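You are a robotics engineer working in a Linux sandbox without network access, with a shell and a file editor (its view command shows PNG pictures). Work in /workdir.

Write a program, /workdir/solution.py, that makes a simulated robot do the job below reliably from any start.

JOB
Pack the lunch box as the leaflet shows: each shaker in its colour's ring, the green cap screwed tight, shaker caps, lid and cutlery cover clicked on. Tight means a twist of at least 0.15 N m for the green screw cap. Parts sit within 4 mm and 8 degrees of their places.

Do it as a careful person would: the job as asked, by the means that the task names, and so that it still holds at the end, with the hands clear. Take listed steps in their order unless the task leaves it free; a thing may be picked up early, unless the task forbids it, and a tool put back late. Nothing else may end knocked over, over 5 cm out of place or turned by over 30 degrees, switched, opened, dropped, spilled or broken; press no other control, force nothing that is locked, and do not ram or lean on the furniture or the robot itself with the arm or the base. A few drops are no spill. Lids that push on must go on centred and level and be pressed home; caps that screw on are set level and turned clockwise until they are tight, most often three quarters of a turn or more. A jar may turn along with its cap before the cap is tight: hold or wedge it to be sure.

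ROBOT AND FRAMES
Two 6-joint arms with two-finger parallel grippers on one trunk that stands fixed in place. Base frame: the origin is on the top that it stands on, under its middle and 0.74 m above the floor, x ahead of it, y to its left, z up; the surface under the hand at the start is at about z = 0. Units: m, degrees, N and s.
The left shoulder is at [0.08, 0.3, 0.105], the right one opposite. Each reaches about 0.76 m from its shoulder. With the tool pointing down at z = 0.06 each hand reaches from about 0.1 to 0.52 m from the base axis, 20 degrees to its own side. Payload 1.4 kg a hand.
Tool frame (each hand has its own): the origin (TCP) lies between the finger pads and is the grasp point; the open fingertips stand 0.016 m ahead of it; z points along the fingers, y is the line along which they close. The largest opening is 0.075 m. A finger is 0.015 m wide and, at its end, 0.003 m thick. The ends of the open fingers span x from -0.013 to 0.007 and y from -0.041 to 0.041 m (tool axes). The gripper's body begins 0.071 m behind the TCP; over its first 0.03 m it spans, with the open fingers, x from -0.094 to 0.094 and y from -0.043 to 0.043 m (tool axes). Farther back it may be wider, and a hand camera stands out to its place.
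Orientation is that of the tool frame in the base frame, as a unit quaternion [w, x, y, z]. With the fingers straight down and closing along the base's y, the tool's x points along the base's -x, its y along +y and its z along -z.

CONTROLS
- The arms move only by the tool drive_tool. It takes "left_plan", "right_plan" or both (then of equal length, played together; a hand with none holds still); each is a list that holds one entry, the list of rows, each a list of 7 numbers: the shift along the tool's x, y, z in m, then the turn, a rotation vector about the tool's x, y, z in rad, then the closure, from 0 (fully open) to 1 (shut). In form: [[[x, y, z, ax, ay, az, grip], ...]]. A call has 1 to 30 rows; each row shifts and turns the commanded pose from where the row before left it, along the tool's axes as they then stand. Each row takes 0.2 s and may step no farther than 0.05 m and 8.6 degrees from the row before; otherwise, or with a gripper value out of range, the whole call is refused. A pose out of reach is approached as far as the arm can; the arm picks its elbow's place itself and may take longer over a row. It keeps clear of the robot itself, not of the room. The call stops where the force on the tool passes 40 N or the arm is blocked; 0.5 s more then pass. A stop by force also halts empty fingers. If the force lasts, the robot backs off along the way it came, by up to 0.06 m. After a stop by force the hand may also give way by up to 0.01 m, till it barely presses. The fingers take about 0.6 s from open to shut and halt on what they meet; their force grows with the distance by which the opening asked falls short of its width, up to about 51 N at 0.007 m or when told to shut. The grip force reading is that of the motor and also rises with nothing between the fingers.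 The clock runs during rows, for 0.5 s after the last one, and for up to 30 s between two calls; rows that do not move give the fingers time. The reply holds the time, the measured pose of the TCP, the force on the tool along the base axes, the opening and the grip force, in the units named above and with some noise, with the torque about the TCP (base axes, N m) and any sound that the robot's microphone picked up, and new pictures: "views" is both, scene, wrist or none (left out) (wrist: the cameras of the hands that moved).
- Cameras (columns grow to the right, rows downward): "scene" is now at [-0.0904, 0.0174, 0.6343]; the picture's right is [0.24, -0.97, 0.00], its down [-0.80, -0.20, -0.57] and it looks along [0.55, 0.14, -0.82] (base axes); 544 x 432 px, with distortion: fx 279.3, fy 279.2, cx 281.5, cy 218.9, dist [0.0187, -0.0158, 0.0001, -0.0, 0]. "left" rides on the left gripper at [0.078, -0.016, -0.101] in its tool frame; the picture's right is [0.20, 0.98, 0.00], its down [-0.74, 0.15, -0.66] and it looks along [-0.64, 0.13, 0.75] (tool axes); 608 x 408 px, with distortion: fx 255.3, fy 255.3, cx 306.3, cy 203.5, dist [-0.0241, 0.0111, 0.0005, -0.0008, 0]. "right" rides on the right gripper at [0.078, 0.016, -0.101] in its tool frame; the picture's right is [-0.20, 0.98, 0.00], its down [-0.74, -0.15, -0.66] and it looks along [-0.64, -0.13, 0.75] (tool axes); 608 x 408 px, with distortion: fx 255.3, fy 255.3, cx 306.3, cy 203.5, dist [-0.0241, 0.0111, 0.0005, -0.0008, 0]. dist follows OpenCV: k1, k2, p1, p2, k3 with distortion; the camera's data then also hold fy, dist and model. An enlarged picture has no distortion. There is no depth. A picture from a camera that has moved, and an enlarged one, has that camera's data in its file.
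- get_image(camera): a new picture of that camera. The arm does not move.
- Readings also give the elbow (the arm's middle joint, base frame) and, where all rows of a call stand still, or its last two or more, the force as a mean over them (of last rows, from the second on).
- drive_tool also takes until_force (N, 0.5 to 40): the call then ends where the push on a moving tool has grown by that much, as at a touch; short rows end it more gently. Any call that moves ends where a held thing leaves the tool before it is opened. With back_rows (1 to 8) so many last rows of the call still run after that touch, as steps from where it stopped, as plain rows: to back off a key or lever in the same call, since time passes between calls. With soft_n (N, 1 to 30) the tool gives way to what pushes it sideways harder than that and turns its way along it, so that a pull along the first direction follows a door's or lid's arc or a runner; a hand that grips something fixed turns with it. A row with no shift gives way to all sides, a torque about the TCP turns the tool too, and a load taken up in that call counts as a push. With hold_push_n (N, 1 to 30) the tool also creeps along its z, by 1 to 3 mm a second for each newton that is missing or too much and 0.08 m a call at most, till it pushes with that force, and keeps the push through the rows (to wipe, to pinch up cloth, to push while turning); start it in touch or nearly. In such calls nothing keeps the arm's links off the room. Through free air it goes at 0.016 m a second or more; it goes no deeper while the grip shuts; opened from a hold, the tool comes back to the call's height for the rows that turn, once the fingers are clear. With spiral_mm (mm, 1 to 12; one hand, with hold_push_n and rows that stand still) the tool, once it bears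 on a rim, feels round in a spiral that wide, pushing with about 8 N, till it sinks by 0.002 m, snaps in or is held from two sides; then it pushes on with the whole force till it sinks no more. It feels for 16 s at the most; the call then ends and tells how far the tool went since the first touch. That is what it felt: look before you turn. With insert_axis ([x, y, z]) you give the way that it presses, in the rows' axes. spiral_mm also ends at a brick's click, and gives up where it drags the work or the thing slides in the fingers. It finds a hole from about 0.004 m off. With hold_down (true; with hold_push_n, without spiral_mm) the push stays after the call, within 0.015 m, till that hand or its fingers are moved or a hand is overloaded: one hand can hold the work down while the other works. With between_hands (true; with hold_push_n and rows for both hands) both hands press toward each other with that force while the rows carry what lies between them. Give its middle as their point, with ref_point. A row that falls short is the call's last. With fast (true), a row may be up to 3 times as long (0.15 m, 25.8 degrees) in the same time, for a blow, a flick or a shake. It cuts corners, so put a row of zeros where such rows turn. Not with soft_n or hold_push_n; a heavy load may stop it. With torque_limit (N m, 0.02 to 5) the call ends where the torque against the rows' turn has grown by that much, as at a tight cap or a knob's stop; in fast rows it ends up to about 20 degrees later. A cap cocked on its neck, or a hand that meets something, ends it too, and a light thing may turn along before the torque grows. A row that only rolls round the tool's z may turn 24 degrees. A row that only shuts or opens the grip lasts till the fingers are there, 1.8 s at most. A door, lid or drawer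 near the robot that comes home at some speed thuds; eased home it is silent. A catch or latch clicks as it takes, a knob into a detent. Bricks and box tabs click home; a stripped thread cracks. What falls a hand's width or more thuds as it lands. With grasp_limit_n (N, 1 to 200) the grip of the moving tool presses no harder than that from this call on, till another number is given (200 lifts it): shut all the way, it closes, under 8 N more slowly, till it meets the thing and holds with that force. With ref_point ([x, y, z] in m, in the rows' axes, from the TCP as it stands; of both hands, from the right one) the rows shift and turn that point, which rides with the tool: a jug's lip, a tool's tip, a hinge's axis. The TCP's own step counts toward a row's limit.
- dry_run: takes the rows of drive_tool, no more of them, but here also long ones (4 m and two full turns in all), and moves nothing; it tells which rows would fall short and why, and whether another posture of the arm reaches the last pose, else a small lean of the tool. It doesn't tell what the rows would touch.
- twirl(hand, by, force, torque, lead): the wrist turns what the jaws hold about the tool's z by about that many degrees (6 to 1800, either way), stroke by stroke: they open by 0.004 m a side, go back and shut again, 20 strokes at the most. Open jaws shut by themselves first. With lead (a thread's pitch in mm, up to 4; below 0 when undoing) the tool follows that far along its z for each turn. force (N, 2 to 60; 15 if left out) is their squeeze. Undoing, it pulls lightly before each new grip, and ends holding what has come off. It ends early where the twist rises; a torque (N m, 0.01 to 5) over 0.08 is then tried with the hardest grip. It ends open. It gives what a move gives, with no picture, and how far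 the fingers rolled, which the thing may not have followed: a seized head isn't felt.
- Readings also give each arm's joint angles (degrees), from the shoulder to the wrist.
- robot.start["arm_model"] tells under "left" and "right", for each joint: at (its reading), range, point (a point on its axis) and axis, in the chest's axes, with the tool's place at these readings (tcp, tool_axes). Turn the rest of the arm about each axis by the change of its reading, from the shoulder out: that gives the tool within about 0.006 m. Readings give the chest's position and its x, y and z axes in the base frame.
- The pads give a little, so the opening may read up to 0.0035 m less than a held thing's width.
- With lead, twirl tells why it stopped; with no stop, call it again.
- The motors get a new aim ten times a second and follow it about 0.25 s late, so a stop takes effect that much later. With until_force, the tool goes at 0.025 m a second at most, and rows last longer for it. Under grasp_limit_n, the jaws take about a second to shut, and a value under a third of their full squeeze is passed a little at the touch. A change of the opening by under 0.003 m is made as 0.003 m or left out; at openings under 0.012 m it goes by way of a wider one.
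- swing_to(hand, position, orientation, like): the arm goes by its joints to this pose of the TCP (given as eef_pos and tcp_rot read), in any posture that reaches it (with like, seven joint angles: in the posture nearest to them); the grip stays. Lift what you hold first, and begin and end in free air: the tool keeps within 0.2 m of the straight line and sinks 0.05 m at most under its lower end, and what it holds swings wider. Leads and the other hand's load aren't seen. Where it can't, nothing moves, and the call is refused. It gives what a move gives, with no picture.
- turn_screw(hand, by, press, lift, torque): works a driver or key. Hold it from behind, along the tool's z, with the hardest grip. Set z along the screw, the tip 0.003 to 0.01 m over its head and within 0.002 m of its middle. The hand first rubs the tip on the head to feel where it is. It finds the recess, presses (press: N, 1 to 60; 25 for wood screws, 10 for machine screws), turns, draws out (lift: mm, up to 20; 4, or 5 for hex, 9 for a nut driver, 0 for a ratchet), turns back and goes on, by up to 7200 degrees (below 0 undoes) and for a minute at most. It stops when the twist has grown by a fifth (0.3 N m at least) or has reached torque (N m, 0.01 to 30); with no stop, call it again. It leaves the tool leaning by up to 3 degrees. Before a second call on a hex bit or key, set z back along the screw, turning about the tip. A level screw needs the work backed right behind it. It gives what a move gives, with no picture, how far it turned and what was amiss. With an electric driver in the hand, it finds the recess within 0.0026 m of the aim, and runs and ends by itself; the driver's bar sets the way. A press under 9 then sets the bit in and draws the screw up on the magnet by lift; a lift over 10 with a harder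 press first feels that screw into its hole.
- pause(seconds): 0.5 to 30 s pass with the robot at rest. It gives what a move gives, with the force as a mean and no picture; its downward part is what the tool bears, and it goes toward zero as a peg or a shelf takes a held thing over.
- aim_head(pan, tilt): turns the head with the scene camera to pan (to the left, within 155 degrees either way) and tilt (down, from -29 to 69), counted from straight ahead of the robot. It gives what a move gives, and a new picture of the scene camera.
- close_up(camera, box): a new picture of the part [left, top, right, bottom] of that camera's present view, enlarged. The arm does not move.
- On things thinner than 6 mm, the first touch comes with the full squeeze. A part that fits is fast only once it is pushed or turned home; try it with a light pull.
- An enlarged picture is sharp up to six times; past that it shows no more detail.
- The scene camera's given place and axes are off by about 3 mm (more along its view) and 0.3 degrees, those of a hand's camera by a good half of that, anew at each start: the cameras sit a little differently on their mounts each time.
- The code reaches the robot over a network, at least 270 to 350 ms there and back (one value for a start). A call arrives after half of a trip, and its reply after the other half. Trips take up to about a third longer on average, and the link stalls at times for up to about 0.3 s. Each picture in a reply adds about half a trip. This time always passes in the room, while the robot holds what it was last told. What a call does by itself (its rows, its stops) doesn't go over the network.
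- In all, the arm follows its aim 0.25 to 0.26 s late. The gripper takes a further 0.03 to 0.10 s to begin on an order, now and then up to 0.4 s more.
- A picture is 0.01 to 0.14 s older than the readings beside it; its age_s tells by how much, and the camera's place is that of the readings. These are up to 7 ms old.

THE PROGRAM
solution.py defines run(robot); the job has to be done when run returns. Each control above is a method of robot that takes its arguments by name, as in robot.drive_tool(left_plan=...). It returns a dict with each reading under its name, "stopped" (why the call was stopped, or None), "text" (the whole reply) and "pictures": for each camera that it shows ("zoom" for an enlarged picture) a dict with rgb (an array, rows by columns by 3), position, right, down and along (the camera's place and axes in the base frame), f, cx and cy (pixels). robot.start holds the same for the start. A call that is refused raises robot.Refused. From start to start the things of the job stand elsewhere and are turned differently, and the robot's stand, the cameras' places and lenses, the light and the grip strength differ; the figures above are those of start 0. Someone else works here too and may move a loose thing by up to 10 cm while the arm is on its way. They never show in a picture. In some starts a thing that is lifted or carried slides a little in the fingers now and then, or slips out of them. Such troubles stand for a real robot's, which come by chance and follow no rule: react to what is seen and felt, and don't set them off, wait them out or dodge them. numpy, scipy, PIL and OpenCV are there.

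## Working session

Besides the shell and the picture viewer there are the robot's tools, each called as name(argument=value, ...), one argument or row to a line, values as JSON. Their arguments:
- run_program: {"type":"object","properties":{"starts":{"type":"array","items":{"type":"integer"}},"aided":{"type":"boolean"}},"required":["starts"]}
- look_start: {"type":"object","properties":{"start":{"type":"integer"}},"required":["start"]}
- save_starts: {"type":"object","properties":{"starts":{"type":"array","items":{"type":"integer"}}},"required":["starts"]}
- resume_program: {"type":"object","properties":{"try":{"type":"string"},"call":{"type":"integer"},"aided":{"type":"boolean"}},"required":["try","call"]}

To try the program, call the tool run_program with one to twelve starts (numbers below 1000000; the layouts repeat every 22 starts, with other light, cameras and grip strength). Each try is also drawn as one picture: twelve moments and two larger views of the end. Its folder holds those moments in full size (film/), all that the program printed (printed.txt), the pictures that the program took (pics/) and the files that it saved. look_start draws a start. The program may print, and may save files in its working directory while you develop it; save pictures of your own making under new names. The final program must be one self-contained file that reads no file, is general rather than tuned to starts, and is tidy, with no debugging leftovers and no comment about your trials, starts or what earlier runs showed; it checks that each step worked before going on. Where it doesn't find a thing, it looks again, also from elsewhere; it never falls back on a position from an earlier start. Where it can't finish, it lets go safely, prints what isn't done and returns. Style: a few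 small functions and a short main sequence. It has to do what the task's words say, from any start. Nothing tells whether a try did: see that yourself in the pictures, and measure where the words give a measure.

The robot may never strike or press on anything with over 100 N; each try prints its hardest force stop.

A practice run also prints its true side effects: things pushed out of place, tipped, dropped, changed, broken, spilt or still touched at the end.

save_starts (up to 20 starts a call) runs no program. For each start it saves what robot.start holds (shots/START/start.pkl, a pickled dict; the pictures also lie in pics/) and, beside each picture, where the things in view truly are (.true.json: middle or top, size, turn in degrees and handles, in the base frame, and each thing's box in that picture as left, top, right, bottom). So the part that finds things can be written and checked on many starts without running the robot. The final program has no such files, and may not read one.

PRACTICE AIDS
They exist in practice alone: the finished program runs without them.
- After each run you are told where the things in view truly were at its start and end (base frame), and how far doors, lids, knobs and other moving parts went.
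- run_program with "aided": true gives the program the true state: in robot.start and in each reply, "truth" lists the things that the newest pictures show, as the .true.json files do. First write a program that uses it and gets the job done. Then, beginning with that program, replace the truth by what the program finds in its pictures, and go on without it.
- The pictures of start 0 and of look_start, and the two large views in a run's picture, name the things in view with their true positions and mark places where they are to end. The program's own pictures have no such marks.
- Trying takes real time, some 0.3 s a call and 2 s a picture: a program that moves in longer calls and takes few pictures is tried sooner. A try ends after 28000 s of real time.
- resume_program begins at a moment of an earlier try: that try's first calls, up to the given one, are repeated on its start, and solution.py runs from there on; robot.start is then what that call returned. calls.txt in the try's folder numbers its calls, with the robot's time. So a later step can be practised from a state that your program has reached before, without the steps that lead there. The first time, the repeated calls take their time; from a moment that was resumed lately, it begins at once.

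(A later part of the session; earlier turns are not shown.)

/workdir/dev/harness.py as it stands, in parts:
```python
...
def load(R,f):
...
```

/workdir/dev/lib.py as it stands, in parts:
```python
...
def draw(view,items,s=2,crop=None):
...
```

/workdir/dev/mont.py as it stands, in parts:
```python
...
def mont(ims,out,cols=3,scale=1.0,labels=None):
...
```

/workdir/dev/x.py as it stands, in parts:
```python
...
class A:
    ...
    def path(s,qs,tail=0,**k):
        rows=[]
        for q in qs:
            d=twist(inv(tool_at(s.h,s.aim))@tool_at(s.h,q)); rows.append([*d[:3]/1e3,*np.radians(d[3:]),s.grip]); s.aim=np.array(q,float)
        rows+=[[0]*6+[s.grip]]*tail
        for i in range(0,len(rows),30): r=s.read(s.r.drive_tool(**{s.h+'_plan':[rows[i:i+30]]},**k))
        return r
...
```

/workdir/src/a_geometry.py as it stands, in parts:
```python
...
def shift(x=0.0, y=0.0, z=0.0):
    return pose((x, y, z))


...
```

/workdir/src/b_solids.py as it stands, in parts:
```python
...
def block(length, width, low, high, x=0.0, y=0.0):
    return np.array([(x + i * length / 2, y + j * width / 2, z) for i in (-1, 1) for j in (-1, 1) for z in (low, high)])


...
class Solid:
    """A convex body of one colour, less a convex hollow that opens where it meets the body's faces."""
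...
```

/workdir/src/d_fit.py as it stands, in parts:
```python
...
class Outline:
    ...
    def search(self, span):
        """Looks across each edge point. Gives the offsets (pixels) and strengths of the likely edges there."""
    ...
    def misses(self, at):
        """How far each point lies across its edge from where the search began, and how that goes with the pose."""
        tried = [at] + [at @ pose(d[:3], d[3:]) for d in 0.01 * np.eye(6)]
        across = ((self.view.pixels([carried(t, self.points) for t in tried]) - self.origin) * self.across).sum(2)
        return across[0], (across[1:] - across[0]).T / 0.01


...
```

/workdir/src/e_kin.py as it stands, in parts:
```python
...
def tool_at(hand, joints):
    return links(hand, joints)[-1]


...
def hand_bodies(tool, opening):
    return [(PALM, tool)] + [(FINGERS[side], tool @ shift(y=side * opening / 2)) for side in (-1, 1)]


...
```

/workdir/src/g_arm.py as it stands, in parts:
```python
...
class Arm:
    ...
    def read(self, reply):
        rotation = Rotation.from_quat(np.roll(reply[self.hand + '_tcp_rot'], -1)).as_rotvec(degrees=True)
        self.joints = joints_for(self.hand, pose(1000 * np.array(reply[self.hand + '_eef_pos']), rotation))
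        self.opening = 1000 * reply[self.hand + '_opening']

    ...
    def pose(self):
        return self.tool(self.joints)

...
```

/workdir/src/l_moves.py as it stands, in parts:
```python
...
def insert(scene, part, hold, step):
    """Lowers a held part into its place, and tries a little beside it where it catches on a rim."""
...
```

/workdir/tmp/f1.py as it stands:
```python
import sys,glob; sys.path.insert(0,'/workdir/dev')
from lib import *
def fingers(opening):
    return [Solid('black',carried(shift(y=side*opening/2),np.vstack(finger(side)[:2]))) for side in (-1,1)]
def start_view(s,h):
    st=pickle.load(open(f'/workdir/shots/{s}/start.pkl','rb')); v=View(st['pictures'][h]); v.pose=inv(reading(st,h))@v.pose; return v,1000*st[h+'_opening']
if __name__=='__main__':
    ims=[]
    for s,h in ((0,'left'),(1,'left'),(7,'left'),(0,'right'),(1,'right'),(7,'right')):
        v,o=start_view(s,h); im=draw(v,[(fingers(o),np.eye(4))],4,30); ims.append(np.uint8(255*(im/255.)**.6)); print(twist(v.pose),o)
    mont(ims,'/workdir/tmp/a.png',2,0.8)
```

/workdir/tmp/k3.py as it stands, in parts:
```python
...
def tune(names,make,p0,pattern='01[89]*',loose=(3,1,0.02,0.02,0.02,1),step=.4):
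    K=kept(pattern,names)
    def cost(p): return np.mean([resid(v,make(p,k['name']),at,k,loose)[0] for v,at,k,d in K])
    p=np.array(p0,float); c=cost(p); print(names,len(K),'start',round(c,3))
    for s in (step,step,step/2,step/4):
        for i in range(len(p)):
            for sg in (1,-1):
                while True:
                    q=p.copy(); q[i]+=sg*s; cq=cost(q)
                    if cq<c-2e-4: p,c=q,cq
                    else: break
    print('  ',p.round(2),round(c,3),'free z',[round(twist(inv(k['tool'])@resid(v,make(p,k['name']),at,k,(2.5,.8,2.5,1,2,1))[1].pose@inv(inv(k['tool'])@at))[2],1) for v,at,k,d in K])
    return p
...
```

View /workdir/tmp/a.png

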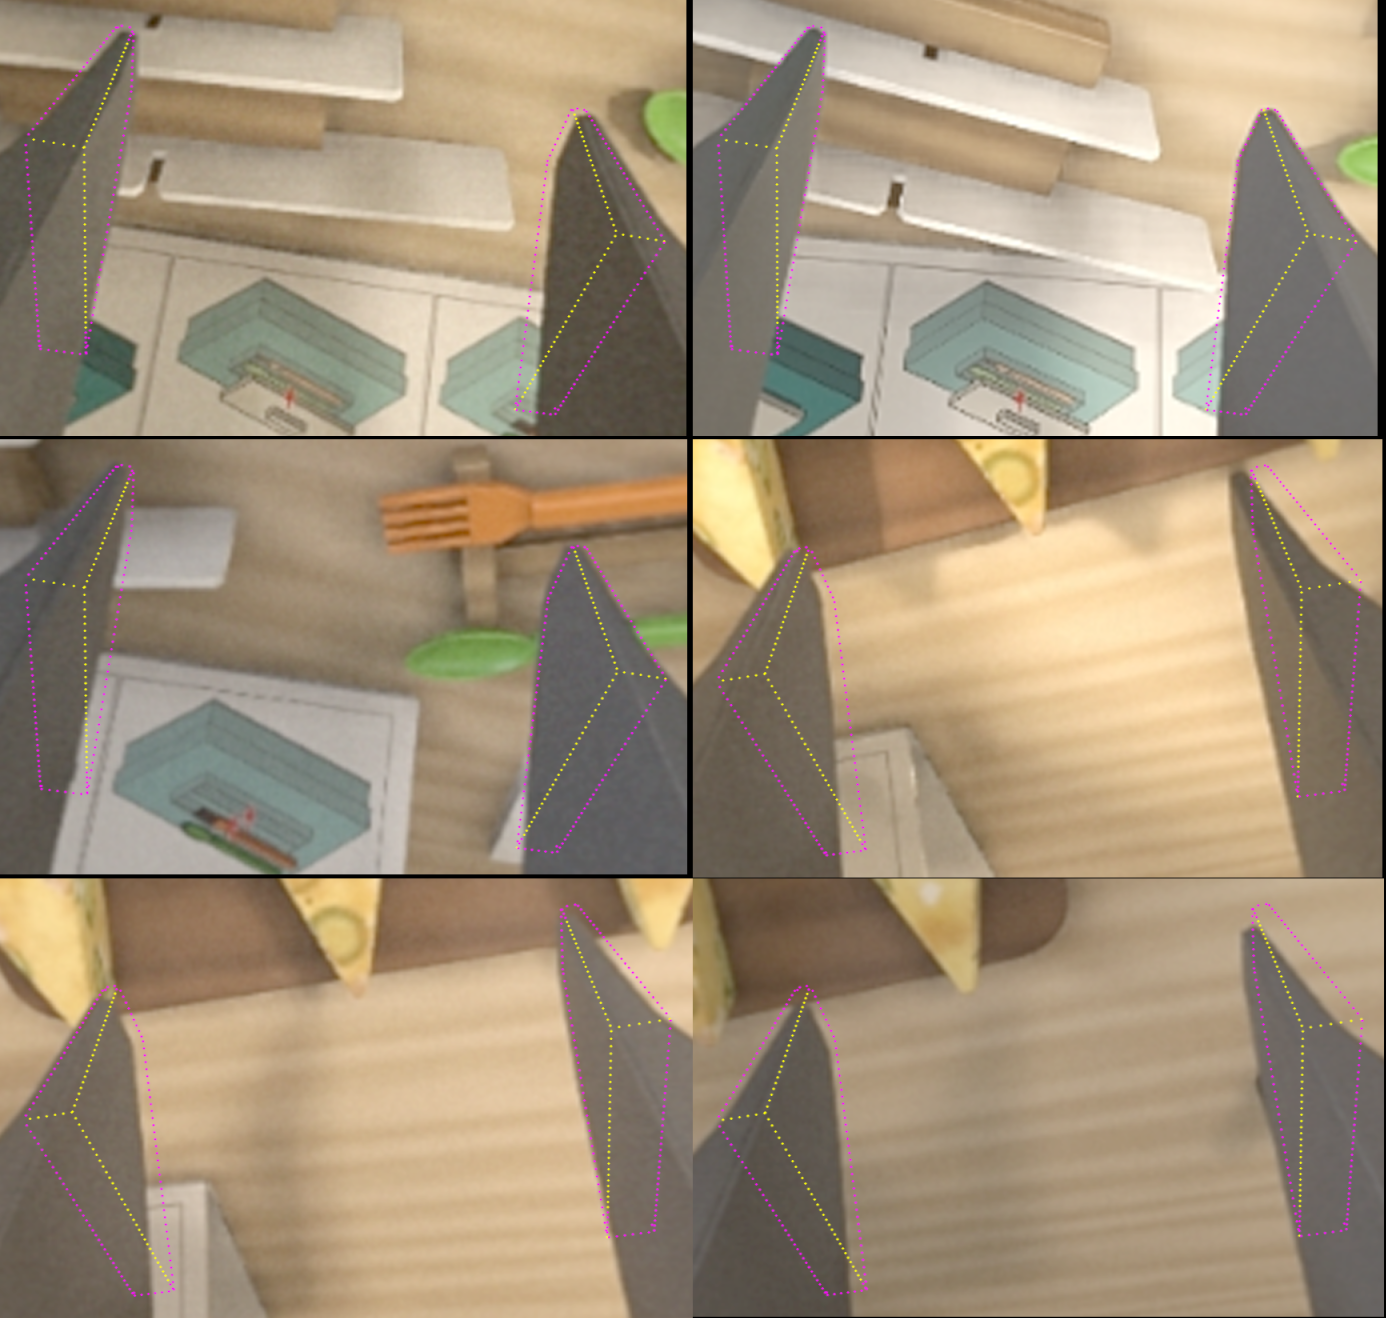

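```bash
cd /workdir; cat > tmp/f2.py <<'E'
import sys,glob; sys.path.insert(0,'/workdir/tmp')
from f1 import *
V={(s,h):start_view(s,h) for s in range(20) for h in SIDE}
def model(p,opening):
    secs=((16,p[0],p[1],p[2]),(13,p[3],p[4],p[5]),(-16,p[6],p[7],p[8]))
    return [Solid('black',[(x,side*(opening/2+p[9]+y),z) for z,front,back,thick in secs for x in (front,back) for y in (0,thick)]) for side in (-1,1)]
class TipFit(Fit): pass
def fit(p,key):
    v,o=V[key]; S=model(p,o); v.screens=[([Solid('robot',block(300,300,-90,-8))],np.eye(4))] if 0 else hand_bodies(shift(z=-22),o)
    v.screens=[([Solid('robot',block(100,20,-17,-8,-30,s*(o/2+4))) for s in (-1,1)],np.eye(4))]
    f=Fit([v],S,np.eye(4),(2,2,2.5,0,0,0),5,most=300); out=f.outlines[0]; off,st=out.search(4); now=out.misses(f.pose)[0]
    w=st*np.exp(-.5*((off-now[:,None])/1)**2); j=w.argmax(1); r=(off-now[:,None])[np.arange(len(j)),j]; ok=w.max(1)>.1
    return f,np.mean(np.where(ok,np.minimum(abs(r),1),1)[out.coloured])
p=np.array([6,-4,2,7,-8,3,7,-37,7.5,0.])
keys=list(V)[::3]
def cost(p):
    F=[fit(p,k) for k in keys]; return np.mean([c for f,c in F])
c=cost(p); print(c)
for s in (.8,.4,.2):
    for i in range(len(p)-1):
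        for sg in (1,-1):
            while True:
                q=p.copy(); q[i]+=sg*s; cq=cost(q)
                if cq<c-1e-3: p,c=q,cq
                else: break
    print(p,c)
T={k:fit(p,k) for k in V}
for h in SIDE:
    A=np.array([T[s,h][0].pose[:3,3] for s in range(20)]); print(h,A.mean(0),A.std(0),min(T[s,h][0].score for s in range(20)))
for s in (0,1,18,7):
    for h in SIDE: print(s,h,'camera offset in camera axes',(V[s,h][0].pose[:3,:3].T@-T[s,h][0].pose[:3,3]).round(1))
ims=[]
for k in list(V)[:6]:
    v,o=V[k]; im=draw(v,[(model(p,o),T[k][0].pose)],4,30); ims.append(np.uint8(255*(im/255.)**.6))
mont(ims,'/workdir/tmp/a.png',2,0.8)
E
time python3 tmp/f2.py
```

```text
0.37929807998837994
[  6.   -4.    2.8   7.8  -8.    1.4   6.2 -33.8   7.5   0. ] 0.26612024247149024
[  6.   -4.    2.8   7.8  -8.    1.4   6.2 -33.8   7.5   0. ] 0.26612024247149024
[  6.   -4.    2.8   7.8  -8.    1.4   6.2 -33.8   7.5   0. ] 0.26612024247149024
left [-0.21  0.07 -0.61] [1.22 1.03 1.1 ] 0.5269925991513186
right [ 0.22 -0.42 -0.7 ] [1.34 1.03 0.99] 0.42510380454778074
0 left camera offset in camera axes [-1.4 -0.3  0.5]
0 right camera offset in camera axes [ 2.3  0.2 -0.8]
1 left camera offset in camera axes [-0.2  0.5 -0.4]
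1 right camera offset in camera axes [ 1.5 -1.2  0.7]
18 left camera offset in camera axes [ 0.4 -2.5  0.1]
18 right camera offset in camera axes [ 1.8 -1.1  0.7]
7 left camera offset in camera axes [0.7 0.8 0.2]
7 right camera offset in camera axes [ 0.6 -2.2  0.4]
real	0m17.888s
user	0m17.627s
sys	0m0.213s
```

View /workdir/tmp/a.png

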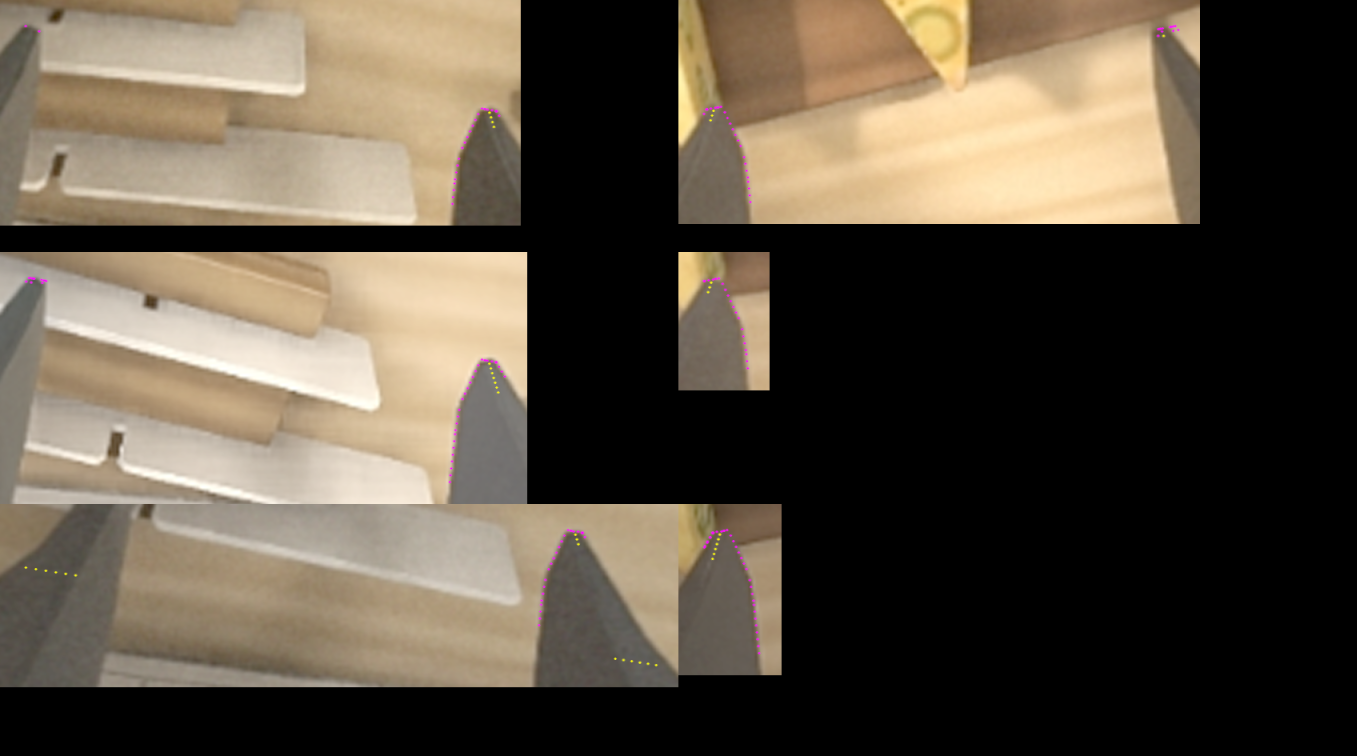

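```bash
cd /workdir; python3 - <<'E'
s=open('tmp/f2.py').read()
s=s.replace("    v.screens=[([Solid('robot',block(100,20,-17,-8,-30,s*(o/2+4))) for s in (-1,1)],np.eye(4))]\n","    v.screens=[]\n")
s=s.replace("for i in range(len(p)-1):","for i in range(len(p)):").replace("return np.mean([c for f,c in F])","return np.mean([c for f,c in F])+.01*norm(np.mean([f.pose[:3,3] for f,c in F],0))**2").replace("[::3]","[:]")
open('tmp/f2.py','w').write(s)
E
time python3 tmp/f2.py
```

```text
0.7865611193220964
[  6.   -4.    2.    5.4  -7.2   3.    6.2 -30.6   7.5   0. ] 0.5264236127224708
[  6.   -3.6   2.    5.4  -7.2   3.    6.2 -30.6   7.5   0. ] 0.515696370932499
[  5.8  -3.6   2.    5.4  -7.2   3.    6.2 -30.6   7.5   0.2] 0.49746133637762613
left [ 0.5  -0.25  0.16] [1.5  1.14 1.35] 0.6295207991655544
right [ 0.77 -0.21  0.44] [1.65 1.21 1.71] 0.5815446310172472
0 left camera offset in camera axes [-1.3  1.   0.5]
0 right camera offset in camera axes [ 3.   2.  -3.7]
1 left camera offset in camera axes [-0.3  2.1 -1.6]
1 right camera offset in camera axes [1.3 0.3 0.7]
18 left camera offset in camera axes [-0.2 -0.8 -3.3]
18 right camera offset in camera axes [1.6 0.2 0.7]
7 left camera offset in camera axes [ 0.8  2.2 -0.2]
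7 right camera offset in camera axes [ 1.3 -1.  -3. ]
real	1m5.851s
user	1m5.620s
sys	0m0.208s
```

View /workdir/tmp/a.png

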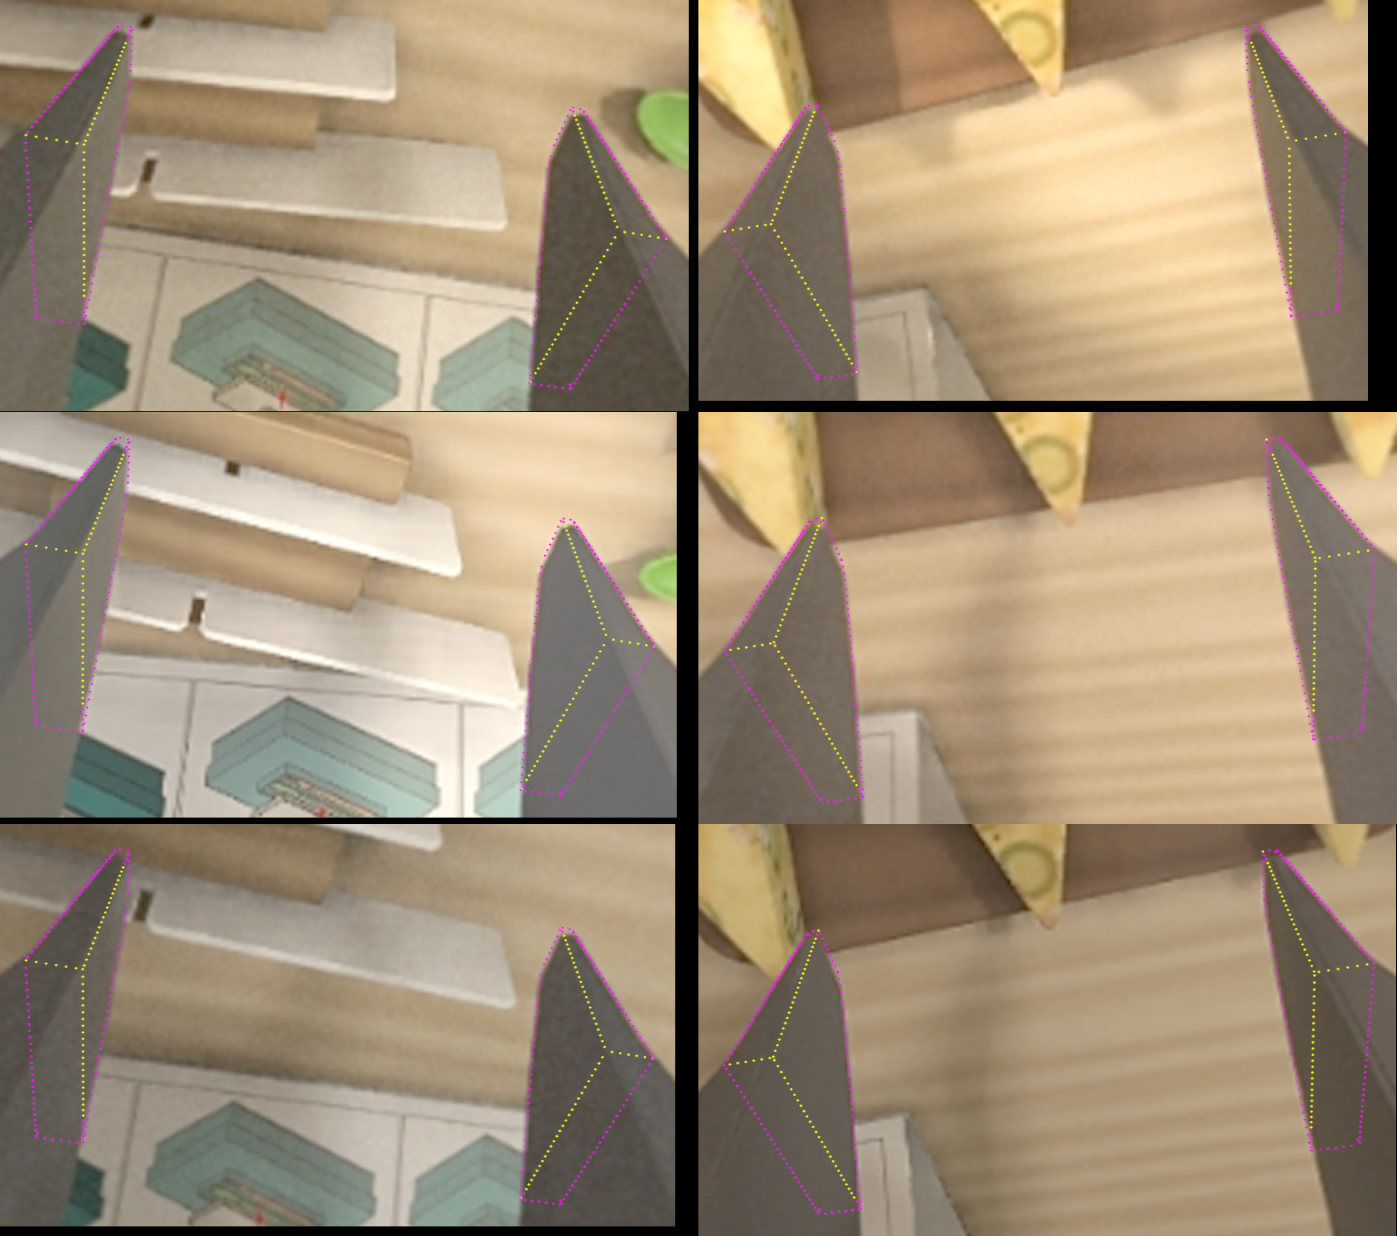

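```bash
cd /workdir; cat > tmp/lag7.py <<'E'
import sys; sys.path.insert(0,'/workdir/dev')
from lib import *
d=sys.argv[1]; a0,b0=int(sys.argv[2]),int(sys.argv[3])
for n,h,b,a,aim,goal,sense,bias,push,rows in pickle.load(open(f'runs/{d}/lags.pkl','rb')):
    if a0<=n<=b0: print(n,h[0],rows,'q',a.round(0),'mv',(a-b).round(1),'lag',(aim-a).round(1),'err',(a-goal).round(1),'s',''.join('-0+'[int(x)+1] for x in sense),'xyz',(tool_at(h,a)-tool_at(h,goal))[:3,3].round(1),push)
E
python3 tmp/lag7.py 019_start7 148 156 | sed 's/  */ /g'; python3 tmp/lag7.py 019_start7 402 412 | sed 's/  */ /g'; for s in 0 1 7 18; do grep -h grasp runs/019_start$s/log.txt | sed 's/  */ /g; s/ opening.*//; s/grasp//' | tr '\n' ' '; echo; done
```

```text
148 l 20 q [68. 44. 61. 76. 91. 53.] mv [ 26.5 22. -25.9 3.6 -1.2 102.8] lag [ 0.3 1.5 0.4 -0.5 0.6 0.5] err [ 0. -0.4 0.3 -0.2 0.1 0.2] s +++-++ xyz [0.2 0.2 1.3] 0
150 l 2 q [68. 44. 61. 76. 91. 53.] mv [ 0.1 0.3 0.1 -0.2 0. 0.1] lag [ 0.3 1.2 0.3 -0.3 0.6 0.5] err [ 0.1 -0.1 0.5 -0.4 0.2 0.3] s +++-++ xyz [-0.2 0.1 -1.6] 0
151 l 11 q [69. 46. 58. 78. 91. 39.] mv [ 0.7 2. -3.6 1.8 -0.1 -14.4] lag [ 0.3 1.3 0.3 -0.6 0.6 0.5] err [ 0. -0.1 0.3 -0. 0.1 0.1] s +++-++ xyz [-0.5 0.9 -0.7] 0
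152 l 4 q [69. 47. 62. 73. 91. 39.] mv [ 0.1 0.6 4.4 -4.9 0.1 0.1] lag [ 0.2 1.1 1.2 -1.3 0.6 0.4] err [ 0.2 0.2 -0.6 0.7 0.1 0.2] s +++-++ xyz [-1. 0.2 1.6] 0
153 l 3 q [69. 47. 63. 72. 91. 39.] mv [ 0. 0. 1. -1.3 -0. 0. ] lag [ 0.2 1.2 0.9 -0.9 0.6 0.4] err [ 0.2 0.1 -0.3 0.3 0.1 0.3] s +++-++ xyz [-1. -0.6 0.9] 0
154 l 1 q [69. 47. 63. 72. 91. 39.] mv [ 0. 0. -0. 0. -0. 0.] lag [ 0.2 1.2 1.1 -1.1 0.6 0.4] err [ 0.2 0.1 -0.5 0.5 0.1 0.3] s +++-++ xyz [-1. -0.7 1.9] 0
155 l 2 q [69. 47. 63. 71. 90. 39.] mv [ 0.1 0. -0. -0.5 -0.4 0.2] lag [ 0.1 1.2 1.1 -0.6 1. 0.1] err [ 0.3 0.1 -0.6 -0. -0.3 0.5] s +++-++ xyz [-2. -3.7 1.8] 0
156 l 4 q [69. 46. 57. 78. 91. 39.] mv [-0.2 -0.2 -5.3 6.6 0.5 -0. ] lag [ 0.2 -1.8 -1. 0.9 0.5 0.2] err [ 0.1 0.3 0.3 -0.1 0.2 0.5] s +--+++ xyz [-1. 0.7 -3.5] 0
402 l 3 q [-43. 8. 116. 58. 91. 16.] mv [ 0. 0.2 0.8 -1. -0. 0. ] lag [-0.6 1.3 1.8 -1.6 0.1 0.4] err [ 0.1 -0.3 -0. 0.1 -0.1 -0.1] s +++-++ xyz [ 0.4 -0.6 1.2] 0
403 l 2 q [-43. 8. 116. 58. 91. 16.] mv [ 0.3 0.2 -0. -0.1 0.4 0.2] lag [-0.9 1.2 1.8 -1.5 -0.3 0.2] err [ 0.5 -0.1 -0. -0. 0.3 0.1] s +++-++ xyz [ 1. -0.7 0.4] 0
404 l 5 q [-43. 6. 109. 66. 91. 17.] mv [ 0.1 -1.9 -6.5 8.4 0.2 0.4] lag [-1. -1.2 0.3 -0.1 -0.5 -0.2] err [ 0.6 0. -1. 0.9 0.5 0.5] s +--+++ xyz [2.2 0.1 4.2] 0
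405 l 23 q [ 25. 21. 80. 80. 89. -26.] mv [ 68. 15.6 -28.9 14.3 -1.7 -42.9] lag [-0.5 -2.8 2.3 -1.6 -0.1 0.3] err [ 0.1 1.5 -0.5 0.1 0.1 -0. ] s +-+-++ xyz [ 2. -1. -5.8] 0
408 l 14 q [ 40. 13. 96. 74. 89. -52.] mv [ 14.9 -8.9 15.8 -6.2 -0.5 -25.4] lag [-0.3 -0.2 1.8 -1.4 0.3 0.9] err [-0.2 1.4 0.1 -0.1 -0.3 -0.6] s +++-++ xyz [ 0.5 -0.1 -7. ] 0
409 l 9 q [ 40. 13. 101. 69. 89. -52.] mv [ 0.1 0.5 4.5 -5.3 0.3 0.2] lag [-0.3 -0.3 2.1 -1.4 0. 0.8] err [-0.1 1.3 -0.2 -0.1 0. -0.4] s +++-++ xyz [ 1.3 -0.1 -5.7] 0
410 l 5 q [ 41. 13. 101. 68. 90. -51.] mv [ 0.2 0. 0.2 -0.4 0.3 0.3] lag [-0.4 -0.2 3. -2.4 -0.3 0.5] err [ 0. 1.2 -1.1 0.9 0.3 -0.1] s +++-++ xyz [ 1.8 -0.4 -0.5] 0
411 l 2 q [ 41. 13. 101. 68. 89. -51.] mv [ 0. -0.4 0.7 -0.7 -0.2 0. ] lag [-0.4 1.2 3.1 -2.6 -1. 0.5] err [ 0. 0.7 -0.4 0.1 0.2 -0.1] s +++-++ xyz [ 1.2 -0.6 -1.6] 5
412 l 2 q [ 41. 13. 102. 67. 89. -51.] mv [ 0.1 0. 0.2 -0.3 -0. 0.1] lag [-0.5 2.2 3.6 -3.3 -1.9 0.4] err [ 0.1 0.7 -0.2 -0.1 0.2 -0. ] s +++-++ xyz [ 0.8 -0.8 -2.7] 10
  pepper shaker [ 0.3 -1.1 1.6 -0.2 0.2 -0.1]   salt shaker [ 0.1 -0.7 0.6 -0.2 0.2 -0.4]   pot [ 0.1 0.8 2.6 -0.1 0. -0.2]   black cap [ 0.2 0.8 0.1 0.1 -0.2 0.2]   white cap [-0.3 -0.1 0.2 -0.4 -0. 0. ]   green cap [-0.1 -0.5 2.1 -0.2 -0.2 0.1]   lid [-0.4 0. 0.4 0.1 -0.3 -0.3]   spoon [ 0.4 0. 3.4 -0. -0.2 0. ]   spoon [-0.4 -0.8 1.8 0.2 -0.2 -0. ]   fork [-0.4 -0.2 1.4 -0.3 -0.4 -0. ]   fork [ 0.3 -0.9 2.4 -0.2 -0.3 -0. ] 
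  pepper shaker [-0.6 -0.1 2.2 -0.4 0.2 -0.1]   salt shaker [ 0.2 -0.1 0.6 -0.3 -0.1 -0.2]   pot [ 0.2 -0.7 1.2 -0.3 -0.1 -0.1]   black cap [-0.7 -1.4 2.5 -0.3 0.2 -0.1]   white cap [2.6 0.3 2.6 0.2 0.5 0.2]   white cap [-0.2 1.1 1.3 0.3 -0.3 0.1]   green cap [ 0. 0.6 1.1 0.3 -0. 0. ]   green cap [ 0.5 0.4 1.4 -0.2 0. -0.2]   lid [-0.2 -0.1 1.9 -0.3 -0. -0.1]   spoon [-0.9 0. 2. 0.2 -0.5 -0. ]   fork [-0.7 0.8 1.5 -0. -0.4 -0.1]   cover [ 0.7 0.4 0.4 -0. -0.1 0.1] 
  pepper shaker [-1.5 0.8 0. 0.3 -0.6 0. ]   salt shaker [0.5 0.2 1.4 0.2 0.2 0. ]   pot [ 0. -1.3 0.2 -0.4 -0. -0.2]   black cap [-0.1 -4.2 -0.9 0.6 -0.2 -0.2]   white cap [-0. -0.4 1.4 0.2 0.2 0.1]   white cap [-0.3 -2.7 -0.2 0.2 -0.3 0. ]   green cap [ 0.9 0.3 1.1 -0.6 0.3 0. ]   lid [ 0.1 -1.2 2.3 -0.3 -0.2 0.4]   spoon [ 0.1 0.1 1.8 -0.1 0.4 -0.1]   fork [ 0.2 -0.6 1.8 -0.3 0.3 -0.1]   cover [ 0.9 1.7 3.1 -0.1 -0.2 -0.3] 
  pepper shaker [ 0.8 -0.3 1. 0.3 0.3 -0. ]   salt shaker [-0.7 -1. 2.1 -0.4 0.1 0. ]   pot [ 0.6 0.1 1.9 0.2 -0.5 0.1]   black cap [-0. -0.5 0.6 -0.4 -0. -0.2]   white cap [-2.2 0.7 0.7 0.5 -0.6 0.2]   white cap [-1.2 0.3 0.1 0.2 -0.2 0.2]   green cap [ 0.3 1.1 0.1 -0.3 0.2 0.4] 
```

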